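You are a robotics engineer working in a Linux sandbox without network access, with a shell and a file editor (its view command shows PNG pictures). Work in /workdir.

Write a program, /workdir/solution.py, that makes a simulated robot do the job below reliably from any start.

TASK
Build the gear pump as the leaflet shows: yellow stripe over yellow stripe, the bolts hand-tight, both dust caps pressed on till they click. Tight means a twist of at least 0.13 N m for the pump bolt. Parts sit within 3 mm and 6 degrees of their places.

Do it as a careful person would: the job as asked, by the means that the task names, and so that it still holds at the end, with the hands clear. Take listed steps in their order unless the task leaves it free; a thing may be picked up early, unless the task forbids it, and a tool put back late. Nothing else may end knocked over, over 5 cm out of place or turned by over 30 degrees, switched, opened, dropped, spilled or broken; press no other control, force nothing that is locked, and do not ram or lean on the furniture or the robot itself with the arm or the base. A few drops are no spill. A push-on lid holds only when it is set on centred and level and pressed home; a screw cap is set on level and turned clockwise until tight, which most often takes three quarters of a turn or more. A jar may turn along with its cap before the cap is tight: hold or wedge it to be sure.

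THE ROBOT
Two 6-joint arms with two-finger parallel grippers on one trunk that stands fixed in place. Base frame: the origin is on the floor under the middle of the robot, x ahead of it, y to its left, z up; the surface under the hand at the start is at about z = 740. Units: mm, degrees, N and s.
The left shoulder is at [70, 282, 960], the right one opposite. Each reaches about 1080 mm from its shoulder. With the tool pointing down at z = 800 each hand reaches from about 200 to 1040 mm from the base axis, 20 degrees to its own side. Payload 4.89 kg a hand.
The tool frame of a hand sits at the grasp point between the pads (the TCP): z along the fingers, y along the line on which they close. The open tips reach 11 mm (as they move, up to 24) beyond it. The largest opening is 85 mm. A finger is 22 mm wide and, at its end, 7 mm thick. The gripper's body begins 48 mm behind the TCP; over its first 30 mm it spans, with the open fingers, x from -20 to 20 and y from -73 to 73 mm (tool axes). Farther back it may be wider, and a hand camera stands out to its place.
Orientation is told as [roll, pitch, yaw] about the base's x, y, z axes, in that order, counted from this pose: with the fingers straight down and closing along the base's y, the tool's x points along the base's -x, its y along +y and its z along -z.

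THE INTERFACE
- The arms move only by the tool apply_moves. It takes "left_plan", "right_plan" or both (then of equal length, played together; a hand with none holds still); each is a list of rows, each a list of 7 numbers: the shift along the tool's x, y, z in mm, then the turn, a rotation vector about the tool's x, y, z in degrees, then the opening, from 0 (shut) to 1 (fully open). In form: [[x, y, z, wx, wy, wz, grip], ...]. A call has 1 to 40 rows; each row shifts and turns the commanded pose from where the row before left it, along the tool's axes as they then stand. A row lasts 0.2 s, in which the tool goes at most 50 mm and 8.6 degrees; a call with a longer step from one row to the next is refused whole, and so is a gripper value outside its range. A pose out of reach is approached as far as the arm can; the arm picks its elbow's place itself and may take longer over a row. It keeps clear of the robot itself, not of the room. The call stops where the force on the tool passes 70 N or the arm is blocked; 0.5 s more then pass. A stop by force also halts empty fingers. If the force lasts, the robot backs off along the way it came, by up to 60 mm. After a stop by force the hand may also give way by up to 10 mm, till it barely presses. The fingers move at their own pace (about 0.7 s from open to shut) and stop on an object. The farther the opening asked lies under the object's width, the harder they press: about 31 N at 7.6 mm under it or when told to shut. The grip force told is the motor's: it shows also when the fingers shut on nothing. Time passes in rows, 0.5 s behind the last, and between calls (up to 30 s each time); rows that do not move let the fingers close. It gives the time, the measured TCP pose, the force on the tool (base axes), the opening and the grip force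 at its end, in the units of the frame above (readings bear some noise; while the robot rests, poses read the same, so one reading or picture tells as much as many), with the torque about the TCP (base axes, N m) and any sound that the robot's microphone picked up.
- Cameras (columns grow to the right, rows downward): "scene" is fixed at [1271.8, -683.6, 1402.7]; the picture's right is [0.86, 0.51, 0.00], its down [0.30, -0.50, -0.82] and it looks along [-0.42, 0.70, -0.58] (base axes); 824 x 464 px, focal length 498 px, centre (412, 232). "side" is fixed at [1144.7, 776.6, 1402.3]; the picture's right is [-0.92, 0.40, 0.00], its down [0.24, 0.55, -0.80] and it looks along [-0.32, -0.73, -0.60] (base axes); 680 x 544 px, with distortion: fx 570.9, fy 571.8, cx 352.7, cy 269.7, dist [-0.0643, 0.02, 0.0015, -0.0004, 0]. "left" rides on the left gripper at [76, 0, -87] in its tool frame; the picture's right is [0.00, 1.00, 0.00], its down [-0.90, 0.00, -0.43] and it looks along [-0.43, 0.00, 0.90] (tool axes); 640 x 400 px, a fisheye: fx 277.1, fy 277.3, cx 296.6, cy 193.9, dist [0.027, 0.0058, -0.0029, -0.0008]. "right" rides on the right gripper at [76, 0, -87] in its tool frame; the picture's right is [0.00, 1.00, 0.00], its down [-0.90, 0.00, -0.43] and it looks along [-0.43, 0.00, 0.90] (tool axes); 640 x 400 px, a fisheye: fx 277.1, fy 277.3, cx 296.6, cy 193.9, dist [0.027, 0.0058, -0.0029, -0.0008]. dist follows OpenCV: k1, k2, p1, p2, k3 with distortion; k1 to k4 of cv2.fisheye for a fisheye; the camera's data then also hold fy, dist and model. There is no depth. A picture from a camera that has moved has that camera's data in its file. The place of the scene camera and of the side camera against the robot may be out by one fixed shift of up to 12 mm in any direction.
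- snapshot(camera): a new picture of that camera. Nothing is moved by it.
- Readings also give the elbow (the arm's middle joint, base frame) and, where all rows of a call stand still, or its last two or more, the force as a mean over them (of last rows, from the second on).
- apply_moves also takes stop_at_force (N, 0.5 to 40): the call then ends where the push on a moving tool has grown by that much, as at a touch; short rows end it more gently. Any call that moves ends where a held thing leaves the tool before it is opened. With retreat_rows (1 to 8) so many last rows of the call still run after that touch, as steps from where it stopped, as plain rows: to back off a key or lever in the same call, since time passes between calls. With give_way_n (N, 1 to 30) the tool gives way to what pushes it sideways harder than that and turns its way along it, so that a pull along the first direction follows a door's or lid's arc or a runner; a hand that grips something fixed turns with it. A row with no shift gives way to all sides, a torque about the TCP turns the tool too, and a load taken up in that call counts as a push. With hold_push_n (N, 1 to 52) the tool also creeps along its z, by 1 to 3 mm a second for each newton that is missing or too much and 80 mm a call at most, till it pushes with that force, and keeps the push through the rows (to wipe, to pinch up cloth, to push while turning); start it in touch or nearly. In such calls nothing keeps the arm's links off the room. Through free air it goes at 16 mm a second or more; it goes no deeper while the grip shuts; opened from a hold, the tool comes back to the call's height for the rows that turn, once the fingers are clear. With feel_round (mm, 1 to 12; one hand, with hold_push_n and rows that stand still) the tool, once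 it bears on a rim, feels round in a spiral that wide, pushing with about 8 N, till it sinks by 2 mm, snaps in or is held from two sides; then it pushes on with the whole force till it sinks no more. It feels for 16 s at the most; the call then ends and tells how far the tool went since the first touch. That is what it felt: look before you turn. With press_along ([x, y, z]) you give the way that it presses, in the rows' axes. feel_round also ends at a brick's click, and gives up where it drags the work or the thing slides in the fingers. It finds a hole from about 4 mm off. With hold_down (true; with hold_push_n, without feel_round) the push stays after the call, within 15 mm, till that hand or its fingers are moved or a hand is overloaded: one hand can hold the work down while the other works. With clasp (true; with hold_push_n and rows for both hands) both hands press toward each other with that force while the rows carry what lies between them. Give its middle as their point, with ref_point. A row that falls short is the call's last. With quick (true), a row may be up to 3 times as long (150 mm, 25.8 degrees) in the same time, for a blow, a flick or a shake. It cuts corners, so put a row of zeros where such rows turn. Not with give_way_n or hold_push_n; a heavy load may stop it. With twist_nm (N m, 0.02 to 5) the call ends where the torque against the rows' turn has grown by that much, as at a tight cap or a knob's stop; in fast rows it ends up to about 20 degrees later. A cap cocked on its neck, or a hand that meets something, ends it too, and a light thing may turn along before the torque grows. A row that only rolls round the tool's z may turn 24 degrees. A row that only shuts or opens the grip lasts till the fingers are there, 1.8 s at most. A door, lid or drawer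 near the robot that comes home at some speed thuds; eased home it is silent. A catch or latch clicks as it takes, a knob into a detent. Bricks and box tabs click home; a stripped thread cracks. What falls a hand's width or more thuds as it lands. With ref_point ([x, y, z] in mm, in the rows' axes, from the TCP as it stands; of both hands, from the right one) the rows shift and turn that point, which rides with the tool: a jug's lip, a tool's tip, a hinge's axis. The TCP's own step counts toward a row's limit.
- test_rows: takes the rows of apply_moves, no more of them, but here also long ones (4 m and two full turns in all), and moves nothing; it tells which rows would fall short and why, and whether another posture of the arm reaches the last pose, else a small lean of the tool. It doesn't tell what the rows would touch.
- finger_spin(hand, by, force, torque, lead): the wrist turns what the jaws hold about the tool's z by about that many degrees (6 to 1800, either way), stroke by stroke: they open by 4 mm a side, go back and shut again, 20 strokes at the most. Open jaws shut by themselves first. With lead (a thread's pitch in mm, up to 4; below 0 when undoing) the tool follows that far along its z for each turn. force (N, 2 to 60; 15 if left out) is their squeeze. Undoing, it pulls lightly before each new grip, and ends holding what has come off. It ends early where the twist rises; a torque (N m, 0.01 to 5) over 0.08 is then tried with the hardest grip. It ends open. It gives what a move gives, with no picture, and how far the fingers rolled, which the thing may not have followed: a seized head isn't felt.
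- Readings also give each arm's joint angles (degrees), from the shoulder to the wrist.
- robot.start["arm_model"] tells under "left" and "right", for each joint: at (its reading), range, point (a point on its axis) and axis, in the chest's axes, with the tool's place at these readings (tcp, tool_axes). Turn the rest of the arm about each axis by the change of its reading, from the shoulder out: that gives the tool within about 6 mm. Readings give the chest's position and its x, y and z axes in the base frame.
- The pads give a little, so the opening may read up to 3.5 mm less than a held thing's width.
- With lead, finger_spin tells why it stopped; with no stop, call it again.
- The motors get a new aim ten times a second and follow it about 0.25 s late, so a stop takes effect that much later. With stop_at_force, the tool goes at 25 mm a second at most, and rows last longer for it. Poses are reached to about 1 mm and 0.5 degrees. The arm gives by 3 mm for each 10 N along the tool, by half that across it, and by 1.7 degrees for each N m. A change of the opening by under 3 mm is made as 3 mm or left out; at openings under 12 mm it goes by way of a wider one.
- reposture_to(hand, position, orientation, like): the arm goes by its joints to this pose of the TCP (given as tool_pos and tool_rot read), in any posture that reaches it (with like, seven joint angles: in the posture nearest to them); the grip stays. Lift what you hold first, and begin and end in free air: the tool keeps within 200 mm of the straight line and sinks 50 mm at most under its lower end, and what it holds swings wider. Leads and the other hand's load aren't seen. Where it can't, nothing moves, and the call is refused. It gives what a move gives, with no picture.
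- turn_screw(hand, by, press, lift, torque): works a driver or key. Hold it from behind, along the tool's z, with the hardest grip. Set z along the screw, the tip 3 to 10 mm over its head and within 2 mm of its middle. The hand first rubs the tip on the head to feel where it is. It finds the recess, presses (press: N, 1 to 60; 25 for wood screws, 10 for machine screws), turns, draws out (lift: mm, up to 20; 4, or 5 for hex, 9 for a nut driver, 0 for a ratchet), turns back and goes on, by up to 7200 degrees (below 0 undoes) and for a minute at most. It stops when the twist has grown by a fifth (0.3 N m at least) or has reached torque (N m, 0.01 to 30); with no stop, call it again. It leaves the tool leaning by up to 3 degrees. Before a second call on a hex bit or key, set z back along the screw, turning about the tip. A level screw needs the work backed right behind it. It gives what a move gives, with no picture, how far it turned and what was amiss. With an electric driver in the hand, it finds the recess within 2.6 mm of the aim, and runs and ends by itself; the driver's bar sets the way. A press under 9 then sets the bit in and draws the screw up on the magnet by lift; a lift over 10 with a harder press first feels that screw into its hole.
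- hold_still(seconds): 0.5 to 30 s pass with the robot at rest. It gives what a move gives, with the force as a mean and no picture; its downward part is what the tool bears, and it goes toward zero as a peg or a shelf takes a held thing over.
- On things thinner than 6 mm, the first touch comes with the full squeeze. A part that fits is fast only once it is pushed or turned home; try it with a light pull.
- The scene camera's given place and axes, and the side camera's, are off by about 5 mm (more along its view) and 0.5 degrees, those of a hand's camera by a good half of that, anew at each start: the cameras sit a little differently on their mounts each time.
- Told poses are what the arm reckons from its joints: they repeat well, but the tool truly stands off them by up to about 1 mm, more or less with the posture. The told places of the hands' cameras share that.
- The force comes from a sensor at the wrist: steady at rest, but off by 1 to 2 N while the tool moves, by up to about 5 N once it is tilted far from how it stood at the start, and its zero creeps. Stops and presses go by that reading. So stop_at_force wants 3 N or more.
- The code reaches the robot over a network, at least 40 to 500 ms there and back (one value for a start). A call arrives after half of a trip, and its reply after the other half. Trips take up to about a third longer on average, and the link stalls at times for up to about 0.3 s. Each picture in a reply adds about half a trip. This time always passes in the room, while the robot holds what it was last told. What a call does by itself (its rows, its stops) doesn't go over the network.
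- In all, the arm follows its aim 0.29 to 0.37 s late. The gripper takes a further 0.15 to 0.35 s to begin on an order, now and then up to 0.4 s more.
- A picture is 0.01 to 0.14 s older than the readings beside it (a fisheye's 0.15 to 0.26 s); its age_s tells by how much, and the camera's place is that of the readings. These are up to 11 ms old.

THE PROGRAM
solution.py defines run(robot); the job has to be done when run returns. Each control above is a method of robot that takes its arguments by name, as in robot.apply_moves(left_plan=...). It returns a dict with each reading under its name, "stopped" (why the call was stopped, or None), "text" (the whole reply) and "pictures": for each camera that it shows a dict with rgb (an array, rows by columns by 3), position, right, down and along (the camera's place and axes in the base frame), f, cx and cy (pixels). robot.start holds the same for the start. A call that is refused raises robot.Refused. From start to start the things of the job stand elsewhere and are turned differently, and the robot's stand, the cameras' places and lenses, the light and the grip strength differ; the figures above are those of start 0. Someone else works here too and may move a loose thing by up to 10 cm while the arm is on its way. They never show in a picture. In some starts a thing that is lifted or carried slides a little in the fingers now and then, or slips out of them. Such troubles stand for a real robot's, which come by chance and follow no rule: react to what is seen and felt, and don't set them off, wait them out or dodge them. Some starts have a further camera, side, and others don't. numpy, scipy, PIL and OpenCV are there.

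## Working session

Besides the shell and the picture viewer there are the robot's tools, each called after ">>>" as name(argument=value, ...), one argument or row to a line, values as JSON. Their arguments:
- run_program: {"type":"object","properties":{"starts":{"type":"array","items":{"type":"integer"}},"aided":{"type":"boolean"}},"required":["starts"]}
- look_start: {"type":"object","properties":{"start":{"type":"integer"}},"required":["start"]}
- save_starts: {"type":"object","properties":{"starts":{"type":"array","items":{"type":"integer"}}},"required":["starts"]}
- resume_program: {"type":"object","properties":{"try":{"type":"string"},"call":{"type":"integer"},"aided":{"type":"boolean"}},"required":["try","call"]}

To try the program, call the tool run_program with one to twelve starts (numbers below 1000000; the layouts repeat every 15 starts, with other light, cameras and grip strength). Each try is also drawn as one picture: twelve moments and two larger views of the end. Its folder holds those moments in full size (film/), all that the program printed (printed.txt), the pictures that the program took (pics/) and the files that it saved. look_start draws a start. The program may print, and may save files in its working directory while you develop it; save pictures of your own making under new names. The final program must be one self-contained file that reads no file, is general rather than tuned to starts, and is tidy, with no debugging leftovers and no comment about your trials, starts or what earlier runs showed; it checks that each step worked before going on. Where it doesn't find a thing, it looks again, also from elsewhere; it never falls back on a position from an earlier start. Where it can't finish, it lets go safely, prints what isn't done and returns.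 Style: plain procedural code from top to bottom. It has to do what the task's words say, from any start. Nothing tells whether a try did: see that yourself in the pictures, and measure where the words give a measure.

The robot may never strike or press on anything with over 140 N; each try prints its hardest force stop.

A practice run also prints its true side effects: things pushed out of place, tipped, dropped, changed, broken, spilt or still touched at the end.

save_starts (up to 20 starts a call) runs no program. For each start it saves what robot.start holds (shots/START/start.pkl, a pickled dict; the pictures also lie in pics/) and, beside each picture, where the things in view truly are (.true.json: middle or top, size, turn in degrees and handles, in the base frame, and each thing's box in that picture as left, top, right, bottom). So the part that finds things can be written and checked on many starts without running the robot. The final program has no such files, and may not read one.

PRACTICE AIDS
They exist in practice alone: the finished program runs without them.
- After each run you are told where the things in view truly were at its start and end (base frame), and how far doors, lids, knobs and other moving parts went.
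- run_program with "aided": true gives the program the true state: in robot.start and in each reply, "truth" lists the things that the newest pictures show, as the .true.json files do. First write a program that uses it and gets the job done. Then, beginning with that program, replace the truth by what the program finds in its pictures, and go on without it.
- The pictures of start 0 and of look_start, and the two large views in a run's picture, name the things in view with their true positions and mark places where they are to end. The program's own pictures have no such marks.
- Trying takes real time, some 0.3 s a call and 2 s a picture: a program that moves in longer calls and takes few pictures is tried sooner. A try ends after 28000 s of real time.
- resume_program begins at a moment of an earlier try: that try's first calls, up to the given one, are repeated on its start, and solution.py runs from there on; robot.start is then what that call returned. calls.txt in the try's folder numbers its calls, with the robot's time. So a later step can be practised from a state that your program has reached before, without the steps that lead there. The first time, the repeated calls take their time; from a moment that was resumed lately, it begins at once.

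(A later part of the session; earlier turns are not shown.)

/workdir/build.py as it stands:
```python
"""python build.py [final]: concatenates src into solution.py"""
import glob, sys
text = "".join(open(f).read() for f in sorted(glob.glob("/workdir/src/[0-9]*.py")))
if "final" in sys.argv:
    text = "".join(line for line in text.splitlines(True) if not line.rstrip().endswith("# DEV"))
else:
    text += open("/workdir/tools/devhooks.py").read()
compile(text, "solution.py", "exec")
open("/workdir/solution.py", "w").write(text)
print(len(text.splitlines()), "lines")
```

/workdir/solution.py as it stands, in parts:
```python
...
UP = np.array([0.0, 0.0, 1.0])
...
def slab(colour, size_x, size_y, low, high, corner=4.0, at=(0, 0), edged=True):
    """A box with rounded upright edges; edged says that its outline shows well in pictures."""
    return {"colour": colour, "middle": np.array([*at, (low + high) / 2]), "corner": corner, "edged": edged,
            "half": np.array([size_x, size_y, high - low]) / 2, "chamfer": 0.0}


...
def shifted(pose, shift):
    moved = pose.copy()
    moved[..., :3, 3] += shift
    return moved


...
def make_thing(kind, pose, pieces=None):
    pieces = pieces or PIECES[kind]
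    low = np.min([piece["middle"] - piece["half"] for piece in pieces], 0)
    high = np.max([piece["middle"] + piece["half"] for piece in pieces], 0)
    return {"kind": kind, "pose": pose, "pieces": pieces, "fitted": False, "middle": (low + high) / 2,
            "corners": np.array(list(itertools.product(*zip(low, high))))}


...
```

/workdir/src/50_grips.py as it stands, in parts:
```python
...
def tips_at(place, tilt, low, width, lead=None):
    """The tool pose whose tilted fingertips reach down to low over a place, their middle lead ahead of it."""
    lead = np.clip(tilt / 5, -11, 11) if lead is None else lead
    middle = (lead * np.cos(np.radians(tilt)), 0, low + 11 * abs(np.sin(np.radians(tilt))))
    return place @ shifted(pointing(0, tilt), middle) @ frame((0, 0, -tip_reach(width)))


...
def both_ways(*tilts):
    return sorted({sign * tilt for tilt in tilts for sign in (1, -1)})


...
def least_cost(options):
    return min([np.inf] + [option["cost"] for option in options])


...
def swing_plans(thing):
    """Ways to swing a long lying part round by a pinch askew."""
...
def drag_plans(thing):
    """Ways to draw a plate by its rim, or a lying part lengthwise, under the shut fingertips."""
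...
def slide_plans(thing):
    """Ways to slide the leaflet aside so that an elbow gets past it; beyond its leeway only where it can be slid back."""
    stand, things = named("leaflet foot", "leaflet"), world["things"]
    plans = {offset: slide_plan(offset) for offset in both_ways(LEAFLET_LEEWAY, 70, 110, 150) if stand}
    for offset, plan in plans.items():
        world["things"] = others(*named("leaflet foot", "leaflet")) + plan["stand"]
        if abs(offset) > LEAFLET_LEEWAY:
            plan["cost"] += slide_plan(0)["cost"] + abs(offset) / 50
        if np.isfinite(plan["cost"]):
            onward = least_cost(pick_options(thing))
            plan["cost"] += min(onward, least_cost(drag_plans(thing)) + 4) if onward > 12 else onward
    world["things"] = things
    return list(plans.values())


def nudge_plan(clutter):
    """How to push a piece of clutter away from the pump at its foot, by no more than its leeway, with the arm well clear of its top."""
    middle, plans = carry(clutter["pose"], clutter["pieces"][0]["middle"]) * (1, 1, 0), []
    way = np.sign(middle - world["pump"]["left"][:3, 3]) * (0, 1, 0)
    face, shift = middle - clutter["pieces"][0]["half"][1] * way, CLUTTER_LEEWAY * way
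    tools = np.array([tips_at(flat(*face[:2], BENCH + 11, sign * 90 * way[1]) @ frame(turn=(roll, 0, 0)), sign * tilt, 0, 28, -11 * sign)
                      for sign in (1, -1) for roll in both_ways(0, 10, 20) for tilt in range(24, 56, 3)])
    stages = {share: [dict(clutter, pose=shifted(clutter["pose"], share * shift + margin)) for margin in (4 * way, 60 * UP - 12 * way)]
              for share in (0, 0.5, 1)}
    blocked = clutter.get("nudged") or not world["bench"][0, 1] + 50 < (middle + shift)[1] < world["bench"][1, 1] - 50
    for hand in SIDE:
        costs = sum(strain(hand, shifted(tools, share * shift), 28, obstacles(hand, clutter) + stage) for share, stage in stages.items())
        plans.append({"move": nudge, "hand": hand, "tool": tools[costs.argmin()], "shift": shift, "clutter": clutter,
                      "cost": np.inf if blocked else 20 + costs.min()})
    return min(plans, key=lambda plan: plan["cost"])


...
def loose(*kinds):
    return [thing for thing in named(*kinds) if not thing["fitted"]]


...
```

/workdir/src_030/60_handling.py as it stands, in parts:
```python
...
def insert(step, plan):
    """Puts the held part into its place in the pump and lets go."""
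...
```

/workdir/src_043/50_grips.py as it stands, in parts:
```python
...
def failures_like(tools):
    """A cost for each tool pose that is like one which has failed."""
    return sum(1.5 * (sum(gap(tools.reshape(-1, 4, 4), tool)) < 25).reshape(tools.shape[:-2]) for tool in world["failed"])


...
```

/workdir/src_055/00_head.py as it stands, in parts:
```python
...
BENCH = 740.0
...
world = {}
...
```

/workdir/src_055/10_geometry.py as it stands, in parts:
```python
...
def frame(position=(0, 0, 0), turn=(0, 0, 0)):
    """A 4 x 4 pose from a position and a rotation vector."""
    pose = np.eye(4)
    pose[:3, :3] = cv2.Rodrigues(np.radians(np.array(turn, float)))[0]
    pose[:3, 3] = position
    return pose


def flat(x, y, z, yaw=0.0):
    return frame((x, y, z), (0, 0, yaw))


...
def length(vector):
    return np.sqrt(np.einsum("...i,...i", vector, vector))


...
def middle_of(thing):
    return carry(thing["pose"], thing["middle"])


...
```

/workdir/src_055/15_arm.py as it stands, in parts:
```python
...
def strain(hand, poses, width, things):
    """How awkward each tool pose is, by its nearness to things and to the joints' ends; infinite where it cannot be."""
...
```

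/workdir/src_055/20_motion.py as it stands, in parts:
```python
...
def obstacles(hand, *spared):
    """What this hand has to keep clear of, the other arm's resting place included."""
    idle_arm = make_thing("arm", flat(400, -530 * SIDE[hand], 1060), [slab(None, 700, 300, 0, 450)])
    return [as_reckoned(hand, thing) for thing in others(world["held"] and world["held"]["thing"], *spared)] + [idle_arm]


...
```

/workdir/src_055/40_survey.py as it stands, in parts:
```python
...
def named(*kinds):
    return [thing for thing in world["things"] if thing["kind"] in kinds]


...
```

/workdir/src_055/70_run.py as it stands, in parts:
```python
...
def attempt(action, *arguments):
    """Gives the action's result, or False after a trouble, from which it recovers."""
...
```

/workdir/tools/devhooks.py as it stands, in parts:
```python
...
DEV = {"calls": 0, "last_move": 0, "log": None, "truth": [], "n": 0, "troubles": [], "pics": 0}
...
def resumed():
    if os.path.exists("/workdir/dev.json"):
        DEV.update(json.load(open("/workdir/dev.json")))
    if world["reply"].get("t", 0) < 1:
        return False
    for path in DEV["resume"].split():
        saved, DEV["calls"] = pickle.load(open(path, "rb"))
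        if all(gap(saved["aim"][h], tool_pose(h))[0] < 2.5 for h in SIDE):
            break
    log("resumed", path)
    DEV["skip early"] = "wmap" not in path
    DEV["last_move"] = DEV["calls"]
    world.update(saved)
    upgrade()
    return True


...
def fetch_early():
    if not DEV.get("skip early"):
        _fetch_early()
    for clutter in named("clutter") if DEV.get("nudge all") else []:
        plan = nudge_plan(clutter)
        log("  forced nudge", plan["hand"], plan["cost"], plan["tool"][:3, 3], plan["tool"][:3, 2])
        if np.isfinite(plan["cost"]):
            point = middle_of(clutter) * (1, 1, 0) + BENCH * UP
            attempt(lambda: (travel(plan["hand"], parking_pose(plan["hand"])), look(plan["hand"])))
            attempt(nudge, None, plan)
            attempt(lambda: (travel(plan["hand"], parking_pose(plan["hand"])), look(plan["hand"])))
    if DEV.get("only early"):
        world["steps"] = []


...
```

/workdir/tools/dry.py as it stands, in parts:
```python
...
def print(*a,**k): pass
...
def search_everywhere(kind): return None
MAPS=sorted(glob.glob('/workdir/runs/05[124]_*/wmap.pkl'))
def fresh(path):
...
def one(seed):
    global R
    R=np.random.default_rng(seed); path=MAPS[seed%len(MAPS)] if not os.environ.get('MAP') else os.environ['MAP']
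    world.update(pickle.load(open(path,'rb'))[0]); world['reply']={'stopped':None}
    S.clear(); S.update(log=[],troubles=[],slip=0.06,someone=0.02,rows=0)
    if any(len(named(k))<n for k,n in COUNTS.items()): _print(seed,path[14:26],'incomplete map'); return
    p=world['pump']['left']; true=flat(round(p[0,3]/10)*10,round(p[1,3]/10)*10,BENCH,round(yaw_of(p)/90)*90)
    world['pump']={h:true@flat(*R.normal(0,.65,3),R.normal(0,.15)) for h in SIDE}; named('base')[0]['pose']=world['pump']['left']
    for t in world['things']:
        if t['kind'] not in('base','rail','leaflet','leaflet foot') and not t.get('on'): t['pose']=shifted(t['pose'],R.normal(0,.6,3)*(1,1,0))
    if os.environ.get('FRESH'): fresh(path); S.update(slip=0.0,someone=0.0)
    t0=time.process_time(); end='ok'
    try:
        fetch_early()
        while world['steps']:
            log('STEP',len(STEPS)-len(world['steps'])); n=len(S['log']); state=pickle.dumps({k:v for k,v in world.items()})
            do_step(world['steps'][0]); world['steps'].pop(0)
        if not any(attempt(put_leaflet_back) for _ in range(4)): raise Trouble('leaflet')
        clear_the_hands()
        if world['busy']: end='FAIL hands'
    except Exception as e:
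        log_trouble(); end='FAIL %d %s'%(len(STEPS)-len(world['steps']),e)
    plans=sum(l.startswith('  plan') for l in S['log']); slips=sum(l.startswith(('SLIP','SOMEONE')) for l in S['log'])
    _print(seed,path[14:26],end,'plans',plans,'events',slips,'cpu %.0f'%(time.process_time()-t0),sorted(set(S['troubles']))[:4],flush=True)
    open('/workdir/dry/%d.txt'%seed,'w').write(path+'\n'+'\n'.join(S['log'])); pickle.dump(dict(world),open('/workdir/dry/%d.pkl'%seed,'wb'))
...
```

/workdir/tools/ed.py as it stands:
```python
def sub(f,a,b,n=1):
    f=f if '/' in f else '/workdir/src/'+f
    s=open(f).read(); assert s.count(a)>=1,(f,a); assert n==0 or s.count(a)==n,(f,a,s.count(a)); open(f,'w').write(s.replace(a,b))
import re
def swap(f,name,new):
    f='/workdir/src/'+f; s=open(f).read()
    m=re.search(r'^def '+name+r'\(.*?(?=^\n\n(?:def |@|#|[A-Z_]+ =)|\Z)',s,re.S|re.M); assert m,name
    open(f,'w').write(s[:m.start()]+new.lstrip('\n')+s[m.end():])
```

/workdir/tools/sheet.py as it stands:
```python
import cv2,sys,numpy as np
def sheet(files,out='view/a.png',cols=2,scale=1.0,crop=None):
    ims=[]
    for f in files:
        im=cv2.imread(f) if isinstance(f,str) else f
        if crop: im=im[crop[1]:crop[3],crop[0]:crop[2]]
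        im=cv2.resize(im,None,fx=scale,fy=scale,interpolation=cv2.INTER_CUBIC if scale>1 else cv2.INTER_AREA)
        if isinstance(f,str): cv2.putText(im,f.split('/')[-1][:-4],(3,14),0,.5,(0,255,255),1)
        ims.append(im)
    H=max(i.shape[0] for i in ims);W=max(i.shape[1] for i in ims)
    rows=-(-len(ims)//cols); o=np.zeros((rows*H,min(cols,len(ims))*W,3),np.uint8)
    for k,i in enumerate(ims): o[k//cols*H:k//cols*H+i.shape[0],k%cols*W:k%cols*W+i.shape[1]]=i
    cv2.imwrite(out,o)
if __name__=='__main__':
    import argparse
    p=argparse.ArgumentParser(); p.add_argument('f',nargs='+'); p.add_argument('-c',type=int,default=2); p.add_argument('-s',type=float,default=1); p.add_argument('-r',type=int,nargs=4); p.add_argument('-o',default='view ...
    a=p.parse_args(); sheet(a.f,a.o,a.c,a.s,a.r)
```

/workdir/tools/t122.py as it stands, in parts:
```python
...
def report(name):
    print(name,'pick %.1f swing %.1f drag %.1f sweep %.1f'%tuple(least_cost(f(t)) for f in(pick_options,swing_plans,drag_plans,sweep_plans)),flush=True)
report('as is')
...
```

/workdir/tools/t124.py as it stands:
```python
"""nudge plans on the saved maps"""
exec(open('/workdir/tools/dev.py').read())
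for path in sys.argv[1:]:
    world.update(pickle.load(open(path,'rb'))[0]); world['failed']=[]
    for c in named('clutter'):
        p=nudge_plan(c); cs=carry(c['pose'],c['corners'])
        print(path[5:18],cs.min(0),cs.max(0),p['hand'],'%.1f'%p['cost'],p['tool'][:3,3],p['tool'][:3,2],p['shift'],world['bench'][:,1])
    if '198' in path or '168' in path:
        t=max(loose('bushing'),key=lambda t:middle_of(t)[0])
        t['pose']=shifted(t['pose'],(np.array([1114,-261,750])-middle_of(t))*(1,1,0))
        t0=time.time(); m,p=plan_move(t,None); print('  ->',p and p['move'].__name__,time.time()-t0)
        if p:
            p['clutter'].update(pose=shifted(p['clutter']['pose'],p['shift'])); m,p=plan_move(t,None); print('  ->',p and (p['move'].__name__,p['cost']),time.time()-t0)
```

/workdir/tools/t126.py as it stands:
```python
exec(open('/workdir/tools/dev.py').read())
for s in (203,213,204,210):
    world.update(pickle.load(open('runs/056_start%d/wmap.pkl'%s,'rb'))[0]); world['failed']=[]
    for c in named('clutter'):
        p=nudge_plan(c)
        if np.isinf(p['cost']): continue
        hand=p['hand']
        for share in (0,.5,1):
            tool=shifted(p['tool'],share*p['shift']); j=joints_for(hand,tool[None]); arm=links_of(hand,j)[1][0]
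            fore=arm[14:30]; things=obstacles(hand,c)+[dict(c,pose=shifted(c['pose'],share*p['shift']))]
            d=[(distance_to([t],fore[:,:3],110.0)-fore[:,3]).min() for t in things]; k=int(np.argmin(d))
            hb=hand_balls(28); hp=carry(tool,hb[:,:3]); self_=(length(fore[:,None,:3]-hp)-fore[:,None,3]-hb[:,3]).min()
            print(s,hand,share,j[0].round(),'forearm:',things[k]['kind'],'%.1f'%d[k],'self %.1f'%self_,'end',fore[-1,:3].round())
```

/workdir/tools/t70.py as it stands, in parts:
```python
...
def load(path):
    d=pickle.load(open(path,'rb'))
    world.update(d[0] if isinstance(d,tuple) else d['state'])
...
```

```bash
cd /workdir && python - <<'EOF'
import sys; sys.path.insert(0,'tools')
from ed import *
sub('50_grips.py','for roll in both_ways(0, 10, 20) for tilt in range(24, 56, 3)])','for roll in both_ways(0, 7, 14, 21) for tilt in range(24, 47, 2)])')
sub('50_grips.py','(4 * way, 60 * UP - 12 * way)','(4 * way, 8 * UP - 6 * way + 0)')
sub('50_grips.py','''    stages = {share: [dict(clutter, pose=shifted(clutter["pose"], share * shift + margin)) for margin in (4 * way, 8 * UP - 6 * way + 0)]
              for share in (0, 0.5, 1)}
''','''    top = [slab(None, *(2 * piece["half"][:2] + 12), 100, 2 * piece["half"][2] + 6, 1, piece["middle"][:2])
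           for piece in clutter["pieces"] if piece["half"][2] > 50]
    stages = {share: [make_thing("clutter", shifted(clutter["pose"], share * shift + lead * way), pieces)
                      for lead, pieces in ((4, clutter["pieces"]), (0, top))] for share in (0, 0.5, 1)}
''')
EOF
grep -n -A12 "^def slab\|^def make_thing" solution.py | head -50; python tools/t126.py; python tools/t124.py runs/054_start*/wmap.pkl runs/052_start1{67,68,69,70,71,72,73}/wmap.pkl | grep -v "/ \[11"
```

```text
36:def slab(colour, size_x, size_y, low, high, corner=4.0, at=(0, 0), edged=True):
37-    """A box with rounded upright edges; edged says that its outline shows well in pictures."""
38-    return {"colour": colour, "middle": np.array([*at, (low + high) / 2]), "corner": corner, "edged": edged,
39-            "half": np.array([size_x, size_y, high - low]) / 2, "chamfer": 0.0}
40-
41-
42-def rod(colour, diameter, low, high, at=(0, 0), edged=True, chamfer=0.0):
43-    return dict(slab(colour, diameter, diameter, low, high, diameter / 2, at, edged), chamfer=chamfer)
44-
45-
46-def pair(x, radius):
47-    return [(-x, 0, radius), (x, 0, radius)]
48-
--
186:def make_thing(kind, pose, pieces=None):
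187-    pieces = pieces or PIECES[kind]
188-    low = np.min([piece["middle"] - piece["half"] for piece in pieces], 0)
189-    high = np.max([piece["middle"] + piece["half"] for piece in pieces], 0)
190-    return {"kind": kind, "pose": pose, "pieces": pieces, "fitted": False, "middle": (low + high) / 2,
191-            "corners": np.array(list(itertools.product(*zip(low, high))))}
192-
193-
194-def middle_of(thing):
195-    return carry(thing["pose"], thing["middle"])
196-
197-
198-def end_for_end(thing):
203 left 0 [ 13.  35. 111. 114. 130. -74.] forearm: clutter 12.3 self 3.2 end [515. 305. 976.]
203 left 0.5 [ 11.  34. 113. 117. 131. -76.] forearm: clutter 12.7 self 4.5 end [508. 326. 973.]
203 left 1 [  9.  34. 115. 120. 132. -79.] forearm: clutter 13.5 self 6.6 end [500. 347. 970.]
213 right 0 [ 10.  34. 114. 119. 132. 102.] forearm: clutter 24.5 self 22.1 end [ 501. -336.  971.]
213 right 0.5 [  7.  33. 116. 122. 133.  99.] forearm: clutter 25.5 self 21.6 end [ 493. -357.  968.]
213 right 1 [  5.  33. 118. 125. 134.  96.] forearm: clutter 27.0 self 21.6 end [ 485. -377.  965.]
213 left 0 [-15.  28. 130. 162. 124.  72.] forearm: clutter 15.1 self 45.1 end [399. 504. 961.]
213 left 0.5 [-18.  29. 130. 164. 124.  68.] forearm: clutter 22.8 self 45.6 end [394. 521. 957.]
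213 left 1 [-21.  29. 130. 167. 124.  65.] forearm: clutter 30.3 self 46.3 end [390. 537. 954.]
204 right 0 [  4.  33. 118. 126. 134.  95.] forearm: clutter 16.2 self 21.7 end [ 484. -382.  964.]
204 right 0.5 [  2.  33. 120. 130. 135.  92.] forearm: clutter 18.6 self 22.2 end [ 477. -402.  960.]
204 right 1 [ -1.  33. 121. 134. 136.  89.] forearm: clutter 21.7 self 23.2 end [ 469. -421.  956.]
210 right 0 [ -1.  33. 121. 134. 136.  88.] forearm: clutter 12.8 self 23.3 end [ 468. -422.  955.]
210 right 0.5 [ -4.  33. 122. 138. 137.  85.] forearm: clutter 17.3 self 24.3 end [ 461. -441.  951.]
210 right 1 [ -7.  34. 123. 142. 138.  81.] forearm: clutter 22.3 self 23.3 end [ 454. -459.  946.]
054_start191/ [ 458. -650.  740.] [ 534. -496.  989.] right 23.4 [ 504.7  -471.41  773.67] [-0.25 -0.72 -0.65] [ -0. -46.  -0.] [-688.  686.]
054_start191/ [448. 464. 740.] [542. 674. 989.] left 23.7 [503.7  439.41 773.67] [-0.25  0.72 -0.65] [-0. 46. -0.] [-688.  686.]
054_start192/ [ 460. -650.  740.] [ 538. -496.  989.] right 24.0 [ 502.09 -472.83  776.15] [-0.1  -0.62 -0.78] [ -0. -46.  -0.] [-688.  686.]
054_start192/ [448. 464. 740.] [542. 674. 989.] left 23.4 [503.7  439.41 773.67] [-0.25  0.72 -0.65] [-0. 46. -0.] [-688.  686.]
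054_start194/ [ 448. -650.  740.] [ 536. -498.  989.] right 23.5 [ 500.7  -473.41  773.67] [-0.25 -0.72 -0.65] [ -0. -46.  -0.] [-688.  686.]
054_start194/ [448. 464. 740.] [540. 674. 989.] left 26.7 [502.81 439.72 773.96] [-0.26  0.69 -0.67] [-0. 46. -0.] [-688.  686.]
054_start195/ [ 448. -648.  740.] [ 536. -496.  989.] right 22.7 [ 500.7  -471.41  773.67] [-0.25 -0.72 -0.65] [ -0. -46.  -0.] [-688.  686.]
054_start195/ [448. 464. 740.] [544. 672. 989.] left inf [486.68 444.37 775.27] [ 0.33  0.41 -0.85] [-0. 46. -0.] [-688.  686.]
054_start196/ [ 448. -648.  740.] [ 534. -494.  989.] right 22.7 [ 499.7  -469.41  773.67] [-0.25 -0.72 -0.65] [ -0. -46.  -0.] [-682.  686.]
054_start196/ [448. 464. 740.] [540. 674. 989.] left 23.4 [502.7  439.41 773.67] [-0.25  0.72 -0.65] [-0. 46. -0.] [-682.  686.]
054_start198/ [ 448. -524.  740.] [ 534. -396.  989.] right 23.2 [ 499.7  -371.41  773.67] [-0.25 -0.72 -0.65] [ -0. -46.  -0.] [-592.  788.]
054_start198/ [448. 564. 740.] [550. 784. 989.] left 24.5 [502.13 541.71 776.49] [-0.1   0.56 -0.82] [-0. 46. -0.] [-592.  788.]
  -> nudge 1.991255760192871
  -> ('fetch', np.float64(9.764327340641856)) 4.154324531555176
054_start201/ [ 448. -650.  740.] [ 536. -498.  989.] right 23.7 [ 500.7  -473.41  773.67] [-0.25 -0.72 -0.65] [ -0. -46.  -0.] [-688.  686.]
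054_start201/ [448. 464. 740.] [540. 674. 989.] left inf [484.68 444.37 775.27] [ 0.33  0.41 -0.85] [-0. 46. -0.] [-688.  686.]
054_start202/ [ 448. -782.  740.] [ 560. -598.  989.] left inf [ 513.32 -578.37  775.27] [-0.33 -0.41 -0.85] [ -0. -46.  -0.] [-784.  590.]
054_start202/ [448. 364. 740.] [540. 556. 989.] left 24.5 [502.7  339.41 773.67] [-0.25  0.72 -0.65] [-0. 46. -0.] [-784.  590.]
052_start168/ [ 448. -514.  740.] [ 534. -394.  989.] right 23.2 [ 499.7  -369.41  773.67] [-0.25 -0.72 -0.65] [ -0. -46.  -0.] [-586.  788.]
052_start168/ [448. 564. 740.] [542. 784. 989.] left 24.9 [498.13 541.71 776.49] [-0.1   0.56 -0.82] [-0. 46. -0.] [-586.  788.]
  -> nudge 2.1437788009643555
  -> ('fetch', np.float64(9.953791065165689)) 4.389522314071655
052_start171/ [ 448. -648.  740.] [ 534. -496.  989.] right 22.8 [ 499.7  -471.41  773.67] [-0.25 -0.72 -0.65] [ -0. -46.  -0.] [-688.  686.]
052_start171/ [448. 462. 740.] [540. 674. 989.] left inf [484.68 442.37 775.27] [ 0.33  0.41 -0.85] [-0. 46. -0.] [-688.  686.]
052_start172/ [448. 364. 740.] [540. 556. 989.] left 25.6 [502.7  339.41 773.67] [-0.25  0.72 -0.65] [-0. 46. -0.] [-784.  590.]
052_start172/ [ 454. -782.  740.] [ 562. -596.  989.] left inf [ 517.32 -576.37  775.27] [-0.33 -0.41 -0.85] [ -0. -46.  -0.] [-784.  590.]
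052_start173/ [ 448. -782.  740.] [ 560. -596.  989.] left inf [ 513.32 -576.37  775.27] [-0.33 -0.41 -0.85] [ -0. -46.  -0.] [-784.  590.]
052_start173/ [448. 362. 740.] [538. 556. 989.] left 28.9 [501.81 337.72 773.96] [-0.26  0.69 -0.67] [-0. 46. -0.] [-784.  590.]
```

```bash
cd /workdir && python - <<'EOF'
import sys; sys.path.insert(0,'tools')
from ed import *
sub('50_grips.py','''    top = [slab(None, *(2 * piece["half"][:2] + 12), 100, 2 * piece["half"][2] + 6, 1, piece["middle"][:2])
           for piece in clutter["pieces"] if piece["half"][2] > 50]
''','''    top = [slab(None, *(2 * piece["half"][:2] + 12), 100, max(2 * piece["half"][2], 100) + 6, 1, piece["middle"][:2]) for piece in clutter["pieces"]]
''')
sub('50_grips.py','''        costs = sum(strain(hand, shifted(tools, share * shift), 28, obstacles(hand, clutter) + stage) for share, stage in stages.items())
''','''        costs = sum(strain(hand, shifted(tools, share * shift), 28, obstacles(hand, clutter) + stage) for share, stage in stages.items())
        costs += failures_like(tools)
''')
sub('/workdir/tools/dry.py',"    t0=time.process_time(); end='ok'","""    if os.environ.get('FAR'):
        t=max(loose('bushing'),key=lambda t:middle_of(t)[0]); t['pose']=shifted(t['pose'],(np.array([1114,-261,750])-middle_of(t))*(1,1,0))
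    t0=time.process_time(); end='ok'""")
EOF
sed -i "s#runs/05\[124\]_#runs/05[124]_#" tools/dry.py
(FRESH=1 python tools/dry.py 1047 1; FAR=1 MAP=/workdir/runs/054_start198/wmap.pkl python tools/dry.py 2000 1) > dry/a1.out 2>&1 &
(FRESH=1 python tools/dry.py 1048 1; FRESH=1 python tools/dry.py 1004 1) > dry/a2.out 2>&1 &
wait; cat dry/a1.out dry/a2.out; grep -h "plan" dry/2000.txt | head -5;  grep -h "plan" dry/1047.txt | head -6; grep -h "plan" dry/1048.txt | head -6
```

```text
1047 051_start158 FAIL 11 too many attempts at the bolt plans 14 events 0 cpu 118 [(0, 'no grip on the bolt @ move_part'), (11, 'no grip on the bolt @ place_part>move_part'), (11, 'too many attempts at the bolt @ do_step')]
2000 054_start198 ok plans 24 events 1 cpu 124 []
1048 051_start159 ok plans 24 events 0 cpu 152 []
1004 054_start199 FAIL 0 too many attempts at the bushing plans 2 events 0 cpu 122 [(0, 'no grip on the bushing @ move_part'), (0, 'no grip on the bushing @ place_part>move_part'), (0, 'too many attempts at the bushing @ do_step')]
  plan bushing [1114. -261.  750.] upright nudge right tilt 50 cost 23.2  [ -0. -46.  -0.]
  plan bolt [751.56 208.66 747.78] lying swing_round left tilt 20 cost 10.2  [777.5  230.77 744.6 ]
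  plan bolt [752.1  208.47 747.78] lying sweep left tilt 8 cost 11.4  [ 20.   -34.64   0.  ]
  plan bushing [ 676.19 -103.81  750.  ] upright fit left tilt 0 cost 1.6  [859.44  85.37 789.88]
  plan bushing [ 852.46 -270.67  750.  ] upright fit right tilt 36 cost 2.2  [860.18 115.32 790.97]
  plan cover [1090.1  -163.83  761.  ] upright slide_leaflet right tilt 35 cost 14.5  [  5.13 109.88   0.  ]
  plan cover [1090.1  -163.83  761.  ] upright fetch right tilt 54 cost 6.2 upright [ 720. -125.  740.]
  plan bushing [ 630.45 -392.04  750.  ] upright fit right tilt 0 cost 1.5  [ 859.72 -115.1   790.38]
  plan bushing [ 968.58 -275.11  750.  ] upright fit right tilt 20 cost 1.8  [859.62 -84.1  790.38]
  plan dowel [ 749.42 -240.51  799.  ] upright fit right tilt 0 cost 1.4  [ 859.82 -145.6   790.38]
  plan dowel [ 749.42 -279.51  799.  ] upright fit right tilt 20 cost 1.6  [859.52 -53.6  790.38]
  plan housing [1009.18  105.3   751.  ] upright fetch left tilt 30 cost 6.3 upright [720. 450. 740.]
  plan bolt [731.66 275.26 747.78] lying sweep left tilt 8 cost 10.1  [-34.82 -60.72   0.  ]
  plan bolt [1095.57  512.15  747.78] lying nudge left tilt 39 cost 32.2  [-0. 46. -0.]
  plan bolt [1095.57  512.15  747.78] lying slide_leaflet left tilt 45 cost 23.1  [  0.71 -31.99   0.  ]
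  plan bolt [1095.57  512.15  747.78] lying drag left tilt 44 cost 15.0  [-70.11  84.76   0.  ]
  plan bushing [ 883.89 -150.7   750.  ] upright fit right tilt 10 cost 1.9  [859.3   34.2  790.21]
```

```bash
cd /workdir && cat > tools/t127.py <<'EOF'
exec(open('/workdir/tools/dev.py').read())
world.update(pickle.load(open('/workdir/dry/1047.pkl','rb')))
t=min(loose('bolt'),key=lambda t:length(middle_of(t)[:2]-(1092,184))); alls=world['things']
print([round(nudge_plan(c)['cost'],1) for c in named('clutter')])
def report(name):
    print(name,'pick %.1f swing %.1f drag %.1f sweep %.1f'%tuple(least_cost(f(t)) for f in(pick_options,swing_plans,drag_plans,sweep_plans)),flush=True)
kinds=sorted(set(x['kind'] for x in alls))
for keep in kinds:
    world['things']=[x for x in alls if x is t or x['kind'] in('base',keep)]; print(keep,'swing %.1f'%least_cost(swing_plans(t)))
EOF
python tools/t127.py
```

```text
[inf, np.float64(inf)]
base swing 8.4
blue cap swing 8.4
bolt swing 8.6
bushing swing 8.4
clutter swing inf
cover swing 8.4
dowel swing 8.4
drive gear swing 8.4
housing swing 8.4
idler gear swing 8.4
leaflet swing inf
leaflet foot swing 8.4
low rack swing 8.4
plate stand swing 8.4
rail swing 8.4
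red cap swing 8.6
tall rack swing 8.4
wear plate swing 8.4
```

```bash
cd /workdir && python - <<'EOF'
import sys; sys.path.insert(0,'tools')
from ed import *
sub('50_grips.py','''min(onward, least_cost(drag_plans(thing)) + 4) if onward > 12 else onward''','''min(onward, least_cost(drag_plans(thing)) + 4, least_cost(swing_plans(thing)) + 20) if onward > 12 else onward''')
sub('50_grips.py','''    tools = np.array([tips_at(flat(*face[:2], BENCH + 11, sign * 90 * way[1]) @ frame(turn=(roll, 0, 0)), sign * tilt, 0, 28, -11 * sign)
                      for sign in (1, -1) for roll in both_ways(0, 7, 14, 21) for tilt in range(24, 47, 2)])
''','''    places = [(flat(*(face - abs(skew) / 3 * way)[:2], BENCH + 11, sign * 90 * way[1] + skew) @ frame(turn=(roll, 0, 0)), sign)
              for skew in (0, -10, 10) for sign in (1, -1) for roll in both_ways(0, 7, 14, 21)]
    tools = np.array([tips_at(place, sign * tilt, 0, 28, -11 * sign) for place, sign in places for tilt in range(24, 47, 2)])
''')
EOF
python tools/t127.py | head -1; python tools/t124.py runs/054_start*/wmap.pkl runs/052_start1{67,68,69,70,71,72,73}/wmap.pkl | grep -v "/ \[11"
```

```text
[inf, np.float64(inf)]
054_start191/ [ 458. -650.  740.] [ 534. -496.  989.] right 22.9 [ 500.62 -467.54  774.22] [-0.15 -0.71 -0.69] [ -0. -46.  -0.] [-688.  686.]
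054_start191/ [448. 464. 740.] [542. 674. 989.] left 23.7 [503.7  439.41 773.67] [-0.25  0.72 -0.65] [-0. 46. -0.] [-688.  686.]
054_start192/ [ 460. -650.  740.] [ 538. -496.  989.] right 23.1 [ 501.13 -469.19  775.77] [-0.09 -0.61 -0.78] [ -0. -46.  -0.] [-688.  686.]
054_start192/ [448. 464. 740.] [542. 674. 989.] left 23.2 [499.46 435.23 773.96] [-0.13  0.73 -0.67] [-0. 46. -0.] [-688.  686.]
054_start194/ [ 448. -650.  740.] [ 536. -498.  989.] right 23.4 [ 496.62 -469.54  774.22] [-0.15 -0.71 -0.69] [ -0. -46.  -0.] [-688.  686.]
054_start194/ [448. 464. 740.] [540. 674. 989.] left 26.5 [504.05 437.47 774.56] [-0.29  0.68 -0.67] [-0. 46. -0.] [-688.  686.]
054_start195/ [ 448. -648.  740.] [ 536. -496.  989.] right 22.7 [ 500.7  -471.41  773.67] [-0.25 -0.72 -0.65] [ -0. -46.  -0.] [-688.  686.]
054_start195/ [448. 464. 740.] [544. 672. 989.] left 33.3 [495.21 438.17 776.49] [-0.    0.57 -0.82] [-0. 46. -0.] [-688.  686.]
054_start196/ [ 448. -648.  740.] [ 534. -494.  989.] right 22.7 [ 499.7  -469.41  773.67] [-0.25 -0.72 -0.65] [ -0. -46.  -0.] [-682.  686.]
054_start196/ [448. 464. 740.] [540. 674. 989.] left 23.4 [502.7  439.41 773.67] [-0.25  0.72 -0.65] [-0. 46. -0.] [-682.  686.]
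054_start198/ [ 448. -524.  740.] [ 534. -396.  989.] right 23.2 [ 499.7  -371.41  773.67] [-0.25 -0.72 -0.65] [ -0. -46.  -0.] [-592.  788.]
054_start198/ [448. 564. 740.] [550. 784. 989.] left 23.9 [501.36 538.1  776.04] [-0.11  0.56 -0.82] [-0. 46. -0.] [-592.  788.]
  -> nudge 2.388246774673462
  -> ('fetch', np.float64(9.764327340641856)) 4.10093879699707
054_start201/ [ 448. -650.  740.] [ 536. -498.  989.] right 23.6 [ 496.62 -469.54  774.22] [-0.15 -0.71 -0.69] [ -0. -46.  -0.] [-688.  686.]
054_start201/ [448. 464. 740.] [540. 674. 989.] left inf [484.68 444.37 775.27] [ 0.33  0.41 -0.85] [-0. 46. -0.] [-688.  686.]
054_start202/ [ 448. -782.  740.] [ 560. -598.  989.] left inf [ 513.32 -578.37  775.27] [-0.33 -0.41 -0.85] [ -0. -46.  -0.] [-784.  590.]
054_start202/ [448. 364. 740.] [540. 556. 989.] left 24.2 [498.3  334.94 773.67] [-0.12  0.75 -0.65] [-0. 46. -0.] [-784.  590.]
052_start168/ [ 448. -514.  740.] [ 534. -394.  989.] right 23.2 [ 499.7  -369.41  773.67] [-0.25 -0.72 -0.65] [ -0. -46.  -0.] [-586.  788.]
052_start168/ [448. 564. 740.] [542. 784. 989.] left 23.9 [497.36 538.1  776.04] [-0.11  0.56 -0.82] [-0. 46. -0.] [-586.  788.]
  -> nudge 2.2327122688293457
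  -> ('fetch', np.float64(9.953791065165689)) 3.882524013519287
052_start171/ [ 448. -648.  740.] [ 534. -496.  989.] right 22.6 [ 495.62 -467.54  774.22] [-0.15 -0.71 -0.69] [ -0. -46.  -0.] [-688.  686.]
052_start171/ [448. 462. 740.] [540. 674. 989.] left inf [484.68 442.37 775.27] [ 0.33  0.41 -0.85] [-0. 46. -0.] [-688.  686.]
052_start172/ [448. 364. 740.] [540. 556. 989.] left 24.5 [498.3  334.94 773.67] [-0.12  0.75 -0.65] [-0. 46. -0.] [-784.  590.]
052_start172/ [ 454. -782.  740.] [ 562. -596.  989.] left inf [ 517.32 -576.37  775.27] [-0.33 -0.41 -0.85] [ -0. -46.  -0.] [-784.  590.]
052_start173/ [ 448. -782.  740.] [ 560. -596.  989.] left inf [ 513.32 -576.37  775.27] [-0.33 -0.41 -0.85] [ -0. -46.  -0.] [-784.  590.]
052_start173/ [448. 362. 740.] [538. 556. 989.] left 27.2 [503.05 335.47 774.56] [-0.29  0.68 -0.67] [-0. 46. -0.] [-784.  590.]
```

```bash
cd /workdir && python - <<'EOF'
import sys; sys.path.insert(0,'tools')
from ed import *
sub('50_grips.py','''    places = [(flat(*(face - abs(skew) / 3 * way)[:2], BENCH + 11, sign * 90 * way[1] + skew) @ frame(turn=(roll, 0, 0)), sign)
              for skew in (0, -10, 10) for sign in (1, -1) for roll in both_ways(0, 7, 14, 21)]
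    tools = np.array([tips_at(place, sign * tilt, 0, 28, -11 * sign) for place, sign in places for tilt in range(24, 47, 2)])
''','''    tools = np.array([tips_at(flat(*face[:2], BENCH + 11, sign * 90 * way[1]) @ frame(turn=(roll, 0, 0)), sign * tilt, 0, 28, -11 * sign)
                      for sign in (1, -1) for roll in both_ways(0, 7, 14, 21) for tilt in range(24, 47, 2)])
''')
sub('/workdir/tools/devhooks.py','''    if world["reply"].get("t", 0) < 1:''','''    if world["reply"].get("t", 0) < 1 or DEV.get("fresh"):''')
sub('/workdir/tools/devhooks.py','''    for clutter in named("clutter") if DEV''','''    if DEV.get("far"):
        attempt(move_part, max(loose("bushing"), key=lambda t: middle_of(t)[0]), None)
    for clutter in named("clutter") if DEV''')
EOF
echo '{"fresh": 1, "far": 1, "nudge all": 1, "stop": 0}' > dev.json; python build.py; tail -3 runs/055_start213/calls.txt; awk 'NR>=100 && NR<=135' runs/055_start213/calls.txt | tr '\n' ';'
```

```text
2583 lines
370 846.5 s apply_moves
371 852.1 s apply_moves
372 853.3 s apply_moves
100 195.8 s hold_still;101 196.1 s snapshot;102 198.7 s apply_moves;103 200.0 s hold_still;104 200.3 s snapshot;105 224.2 s apply_moves;106 229.6 s apply_moves;107 230.9 s hold_still;108 231.2 s snapshot;109 236.0 s apply_moves;110 237.3 s hold_still;111 237.6 s snapshot;112 242.5 s apply_moves;113 243.8 s hold_still;114 244.1 s snapshot;115 248.0 s apply_moves;116 249.3 s hold_still;117 249.6 s snapshot;118 251.4 s apply_moves;119 252.7 s hold_still;120 253.0 s snapshot;121 258.8 s apply_moves;122 260.1 s hold_still;123 260.4 s snapshot;124 274.8 s apply_moves;125 276.2 s hold_still;126 276.4 s snapshot;127 281.8 s apply_moves;128 283.1 s hold_still;129 283.4 s snapshot;130 288.4 s apply_moves;131 289.8 s hold_still;132 290.1 s snapshot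;133 293.7 s apply_moves;134 295.0 s hold_still;135 295.3 s snapshot;
```

>>> resume_program(
  try="055_start213",
  call=372,
  aided=true,
)

```text
start 213: the program ran to its end; ended at 1500 s after 230 calls; force stops 0; side effects: none; picture: runs/057_start213/film.png
truly, at the start (base frame, mm): bronze bushing middle [852.0, -271.0, 750.0], turned 69.0 degrees; bronze bushing middle [1103.0, -200.0, 750.0], turned 123.0 degrees; bronze bushing middle [804.0, -29.0, 750.0], turned -103.0 degrees; bronze bushing middle [676.0, -105.0, 750.0], turned 165.0 degrees; dowel pin middle [750.0, -81.0, 799.0], turned 90.0 degrees; dowel pin middle [750.0, -41.0, 799.0], turned 90.0 degrees; drive gear middle [896.0, -51.0, 790.0], turned 72.0 degrees; idler gear middle [750.0, -131.0, 813.0], turned 90.0 degrees; wear plate middle [838.0, -186.0, 753.0], turned 96.0 degrees; gear housing middle [1035.0, 166.0, 751.0], turned 63.0 degrees; pump cover middle [970.0, 506.0, 761.0], turned -46.0 degrees; blue dust cap middle [836.0, 273.0, 749.0], turned 51.0 degrees; red dust cap middle [720.0, 290.0, 749.0], turned 103.0 degrees; pump bolt middle [750.0, 123.0, 747.0], turned -165.0 degrees; pump bolt middle [769.0, 208.0, 747.0], turned 71.0 degrees; pump bolt middle [724.0, 30.0, 747.0], turned -93.0 degrees
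truly, at the end (base frame, mm): bronze bushing middle [852.0, -271.0, 750.0], turned 69.0 degrees; bronze bushing middle [1114.0, -261.0, 750.0], turned 122.0 degrees; bronze bushing middle [804.0, -29.0, 750.0], turned -103.0 degrees; bronze bushing middle [676.0, -105.0, 750.0], turned 165.0 degrees; dowel pin middle [750.0, -81.0, 799.0], turned 90.0 degrees; dowel pin middle [750.0, -41.0, 799.0], turned 90.0 degrees; drive gear middle [896.0, -51.0, 790.0], turned 72.0 degrees; idler gear middle [750.0, -131.0, 813.0], turned 90.0 degrees; wear plate middle [838.0, -186.0, 753.0], turned 96.0 degrees; gear housing middle [1035.0, 166.0, 751.0], turned 63.0 degrees; pump cover middle [970.0, 506.0, 761.0], turned -46.0 degrees; blue dust cap middle [836.0, 273.0, 749.0], turned 51.0 degrees; red dust cap middle [720.0, 290.0, 749.0], turned 103.0 degrees; pump bolt middle [750.0, 123.0, 747.0], turned -165.0 degrees; pump bolt middle [734.0, 204.0, 747.0], turned 73.0 degrees; pump bolt middle [724.0, 30.0, 747.0], turned -93.0 degrees
Stopped: dev stop
Not done: bushing, bushing, dowel, dowel, wear plate, idler gear, drive gear, housing, bushing, bushing, cover, bolt, bolt, bolt, bolt, red cap, blue cap
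```

```bash
cd /workdir; grep -E "plan|nudge|TROUBLE|!!|clutter|map bush|STEP|close in|not seen" runs/057_start213/log.txt | cut -c1-190
```

```text
 104   1048   map clutter [ 491.  -455.   864.5] 0 0.00
 104   1048   map clutter [497.  674.  864.5] 0 0.00
 104   1048   map bushing [ 676.05 -105.1   750.  ] 0 0.43
 104   1048   map bushing [804.47 -28.4  750.  ] 0 0.43
 104   1048   map bushing [ 851.69 -269.98  750.  ] 0 0.33
 104   1048   map bushing [1112.61 -259.37  750.  ] 0 0.26
 105   1064 STEP -1 bushing cpu 29
 105   1064   plan bushing [1112.61 -259.37  750.  ] upright nudge right tilt 50 cost 23.1  [ -0. -46.  -0.]
 108   1097    nudged, left -0.2 [0.2 1.3 0.3]
 109   1100   plan bolt [750.51 206.38 747.78] lying swing_round left tilt 20 cost 8.0  [776.29 228.67 744.6 ]
 114   1138    close in 55.0 lying [769.05 208.06 747.78] moved 18.6 0.3 true [769. 208. 747.] tilt 85
 114   1138   plan bolt [769.05 208.06 747.78] lying sweep left tilt 8 cost 11.3  [-40.     0.01   0.  ]
 140   1220   plan bolt [767.03 207.49 747.78] lying sweep left tilt 8 cost 11.0  [-40.     0.01   0.  ]
 166   1305   plan bolt [762.91 206.6  747.78] lying sweep left tilt 8 cost 10.4  [-70.     0.01   0.  ]
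 192   1392   plan bushing [1112.61 -259.37  750.  ] upright fetch right tilt 44 cost 9.5 upright [ 670. -375.  740.]
 197   1416    not seen [1112.61 -259.37  750.  ] true [1114. -261.  750.]
 217   1459   forced nudge left inf [ 500.32 -420.55  775.27] [-0.33 -0.41 -0.85]
 217   1459   forced nudge left 24.601987994103727 [500.13 541.71 776.49] [-0.1   0.56 -0.82]
 224   1489    nudged, left -0.1 [-0.6 -0.1  0.4]
 229   1499 STEP 0 bushing cpu 203
 229   1499   TROUBLE dev stop @ build>do_step>checkpoint
```

```bash
cd /workdir && python - <<'EOF'
import sys; sys.path.insert(0,'tools')
from ed import *
sub('/workdir/tools/devhooks.py','''    if DEV.get("far"):
        attempt(move_part, max(loose("bushing"), key=lambda t: middle_of(t)[0]), None)
''','''    for _ in range(5 * DEV.get("far", 0)):
        far = max(loose("bushing"), key=lambda t: middle_of(t)[0])
        if middle_of(far)[0] > 1000:
            attempt(move_part, far, None)
''')
EOF
echo '{"fresh": 1, "far": 1, "skip early": 1, "stop": 0}' > dev.json; python build.py
```

```text
2585 lines
```

>>> resume_program(
  try="055_start213",
  call=372,
  aided=true,
)

```text
start 213: the program ran to its end; ended at 1191 s after 149 calls; force stops 0; side effects: none; picture: runs/058_start213/film.png
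truly, at the start (base frame, mm): bronze bushing middle [852.0, -271.0, 750.0], turned 69.0 degrees; bronze bushing middle [1103.0, -200.0, 750.0], turned 123.0 degrees; bronze bushing middle [804.0, -29.0, 750.0], turned -103.0 degrees; bronze bushing middle [676.0, -105.0, 750.0], turned 165.0 degrees; dowel pin middle [750.0, -81.0, 799.0], turned 90.0 degrees; dowel pin middle [750.0, -41.0, 799.0], turned 90.0 degrees; drive gear middle [896.0, -51.0, 790.0], turned 72.0 degrees; idler gear middle [750.0, -131.0, 813.0], turned 90.0 degrees; wear plate middle [838.0, -186.0, 753.0], turned 96.0 degrees; gear housing middle [1035.0, 166.0, 751.0], turned 63.0 degrees; pump cover middle [970.0, 506.0, 761.0], turned -46.0 degrees; blue dust cap middle [836.0, 273.0, 749.0], turned 51.0 degrees; red dust cap middle [720.0, 290.0, 749.0], turned 103.0 degrees; pump bolt middle [750.0, 123.0, 747.0], turned -165.0 degrees; pump bolt middle [769.0, 208.0, 747.0], turned 71.0 degrees; pump bolt middle [724.0, 30.0, 747.0], turned -93.0 degrees
truly, at the end (base frame, mm): bronze bushing middle [852.0, -271.0, 750.0], turned 69.0 degrees; bronze bushing middle [670.0, -376.0, 750.0], turned 47.0 degrees; bronze bushing middle [804.0, -29.0, 750.0], turned -103.0 degrees; bronze bushing middle [676.0, -105.0, 750.0], turned 165.0 degrees; dowel pin middle [750.0, -81.0, 799.0], turned 90.0 degrees; dowel pin middle [750.0, -41.0, 799.0], turned 90.0 degrees; drive gear middle [896.0, -51.0, 790.0], turned 72.0 degrees; idler gear middle [750.0, -131.0, 813.0], turned 90.0 degrees; wear plate middle [838.0, -186.0, 753.0], turned 96.0 degrees; gear housing middle [1035.0, 166.0, 751.0], turned 63.0 degrees; pump cover middle [970.0, 506.0, 761.0], turned -46.0 degrees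; blue dust cap middle [836.0, 273.0, 749.0], turned 51.0 degrees; red dust cap middle [720.0, 290.0, 749.0], turned 103.0 degrees; pump bolt middle [750.0, 123.0, 747.0], turned -165.0 degrees; pump bolt middle [769.0, 208.0, 747.0], turned 71.0 degrees; pump bolt middle [724.0, 30.0, 747.0], turned -93.0 degrees
Stopped: dev stop
Not done: bushing, bushing, dowel, dowel, wear plate, idler gear, drive gear, housing, bushing, bushing, cover, bolt, bolt, bolt, bolt, red cap, blue cap
```

```bash
cd /workdir; grep -E "plan|nudge|TROUBLE|!!|clutter|STEP|close in|not seen|gripped" runs/058_start213/log.txt | cut -c1-190
```

```text
 104   1049   map clutter [ 491.  -457.   864.5] 0 0.00
 104   1049   map clutter [497.  674.  864.5] 0 0.00
 105   1064 STEP -1 bushing cpu 29
 105   1064   plan bushing [1112.91 -259.38  750.  ] upright nudge right tilt 50 cost 23.2  [ -0. -46.  -0.]
 108   1092    nudged, left -0.1 [0.3 2.1 0.8]
 109   1095   plan bushing [1112.91 -259.38  750.  ] upright fetch right tilt 44 cost 9.3 upright [ 670. -375.  740.]
 113   1107    not seen [1112.91 -259.38  750.  ] true [1114. -261.  750.]
 132   1150   plan bushing [1113.39 -259.35  750.  ] upright fetch right tilt 44 cost 9.5 upright [ 670. -375.  740.]
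 135   1157    close in 55.0 upright [1113.39 -259.35  750.  ] moved 0.0 0.0 true [1114. -261.  750.]
 138   1162    close in 22 upright [1113.39 -259.35  750.  ] moved 0.0 0.0 true [1114. -261.  750.]
 140   1167    gripped 20.0 [ 0.8 -1.1  1.6]
 142   1168    fit gripped [-0.51  0.2   0.49] share 0.62
 148   1187 STEP 0 bushing cpu 47
 148   1187   TROUBLE dev stop @ build>do_step>checkpoint
```

```bash
cd /workdir && echo '{}' > dev.json && python build.py final && python tools/lint.py && diff old/solution_055.py solution.py; cp solution.py old/solution_059.py && rm -rf src_059 && cp -r src src_059
```

```text
2320 lines
unused top ['run']
longest line 150 over 150: 0
1331c1331
< LEAFLET_LEEWAY = 32.0
---
> LEAFLET_LEEWAY, CLUTTER_LEEWAY = 32.0, 46.0
1702c1702
<             plan["cost"] += min(onward, least_cost(drag_plans(thing)) + 4) if onward > 12 else onward
---
>             plan["cost"] += min(onward, least_cost(drag_plans(thing)) + 4, least_cost(swing_plans(thing)) + 20) if onward > 12 else onward
1706a1707,1736
> def nudge_plan(clutter):
>     """How to push a piece of clutter away from the pump at its foot, by no more than its leeway, with the arm well clear of its top."""
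>     middle, plans = carry(clutter["pose"], clutter["pieces"][0]["middle"]) * (1, 1, 0), []
>     way = np.sign(middle - world["pump"]["left"][:3, 3]) * (0, 1, 0)
>     face, shift = middle - clutter["pieces"][0]["half"][1] * way, CLUTTER_LEEWAY * way
>     tools = np.array([tips_at(flat(*face[:2], BENCH + 11, sign * 90 * way[1]) @ frame(turn=(roll, 0, 0)), sign * tilt, 0, 28, -11 * sign)
>                       for sign in (1, -1) for roll in both_ways(0, 7, 14, 21) for tilt in range(24, 47, 2)])
>     top = [slab(None, *(2 * piece["half"][:2] + 12), 100, max(2 * piece["half"][2], 100) + 6, 1, piece["middle"][:2]) for piece in clutter["pieces"]]
>     stages = {share: [make_thing("clutter", shifted(clutter["pose"], share * shift + lead * way), pieces)
>                       for lead, pieces in ((4, clutter["pieces"]), (0, top))] for share in (0, 0.5, 1)}
>     blocked = clutter.get("nudged") or not world["bench"][0, 1] + 50 < (middle + shift)[1] < world["bench"][1, 1] - 50
>     for hand in SIDE:
>         costs = sum(strain(hand, shifted(tools, share * shift), 28, obstacles(hand, clutter) + stage) for share, stage in stages.items())
>         costs += failures_like(tools)
>         plans.append({"move": nudge, "hand": hand, "tool": tools[costs.argmin()], "shift": shift, "clutter": clutter,
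>                       "cost": np.inf if blocked else 20 + costs.min()})
>     return min(plans, key=lambda plan: plan["cost"])
> 
> 
> def nudge_plans(thing):
>     """The last resort: ways to push clutter aside so that an elbow gets past it."""
>     things, plans = world["things"], []
>     for plan in [nudge_plan(clutter) for clutter in named("clutter")]:
>         world["things"] = [dict(other, pose=shifted(other["pose"], plan["shift"])) if other is plan["clutter"] else other for other in things]
>         onward = (least_cost(more_plans(thing)) for more_plans in (pick_options, swing_plans, drag_plans, slide_plans, sweep_plans))
>         plans += [plan] if np.isfinite(plan["cost"]) and any(map(np.isfinite, onward)) else []
>     world["things"] = things
>     return plans
> 
> 
1722a1753
>         plans += nudge_plans(thing) if np.isinf(least_cost(plans + options)) and not thing["sunk"] else []
1922a1954,1963
> 
> 
> def nudge(_, plan):
>     """Pushes a piece of clutter aside with both fingertips, so that it keeps its heading."""
>     hand, clutter, way = plan["hand"], plan["clutter"], unit(plan["shift"])
>     world["grip"][hand] = 28
>     travel(hand, shifted(plan["tool"], -15 * way))
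>     left = feel(hand, shifted(plan["tool"], plan["shift"]), 20, 2)
>     clutter.update(pose=shifted(clutter["pose"], plan["shift"] - left * way), nudged=True)
>     glide(hand, shifted(plan["tool"], -15 * way), 6)
```

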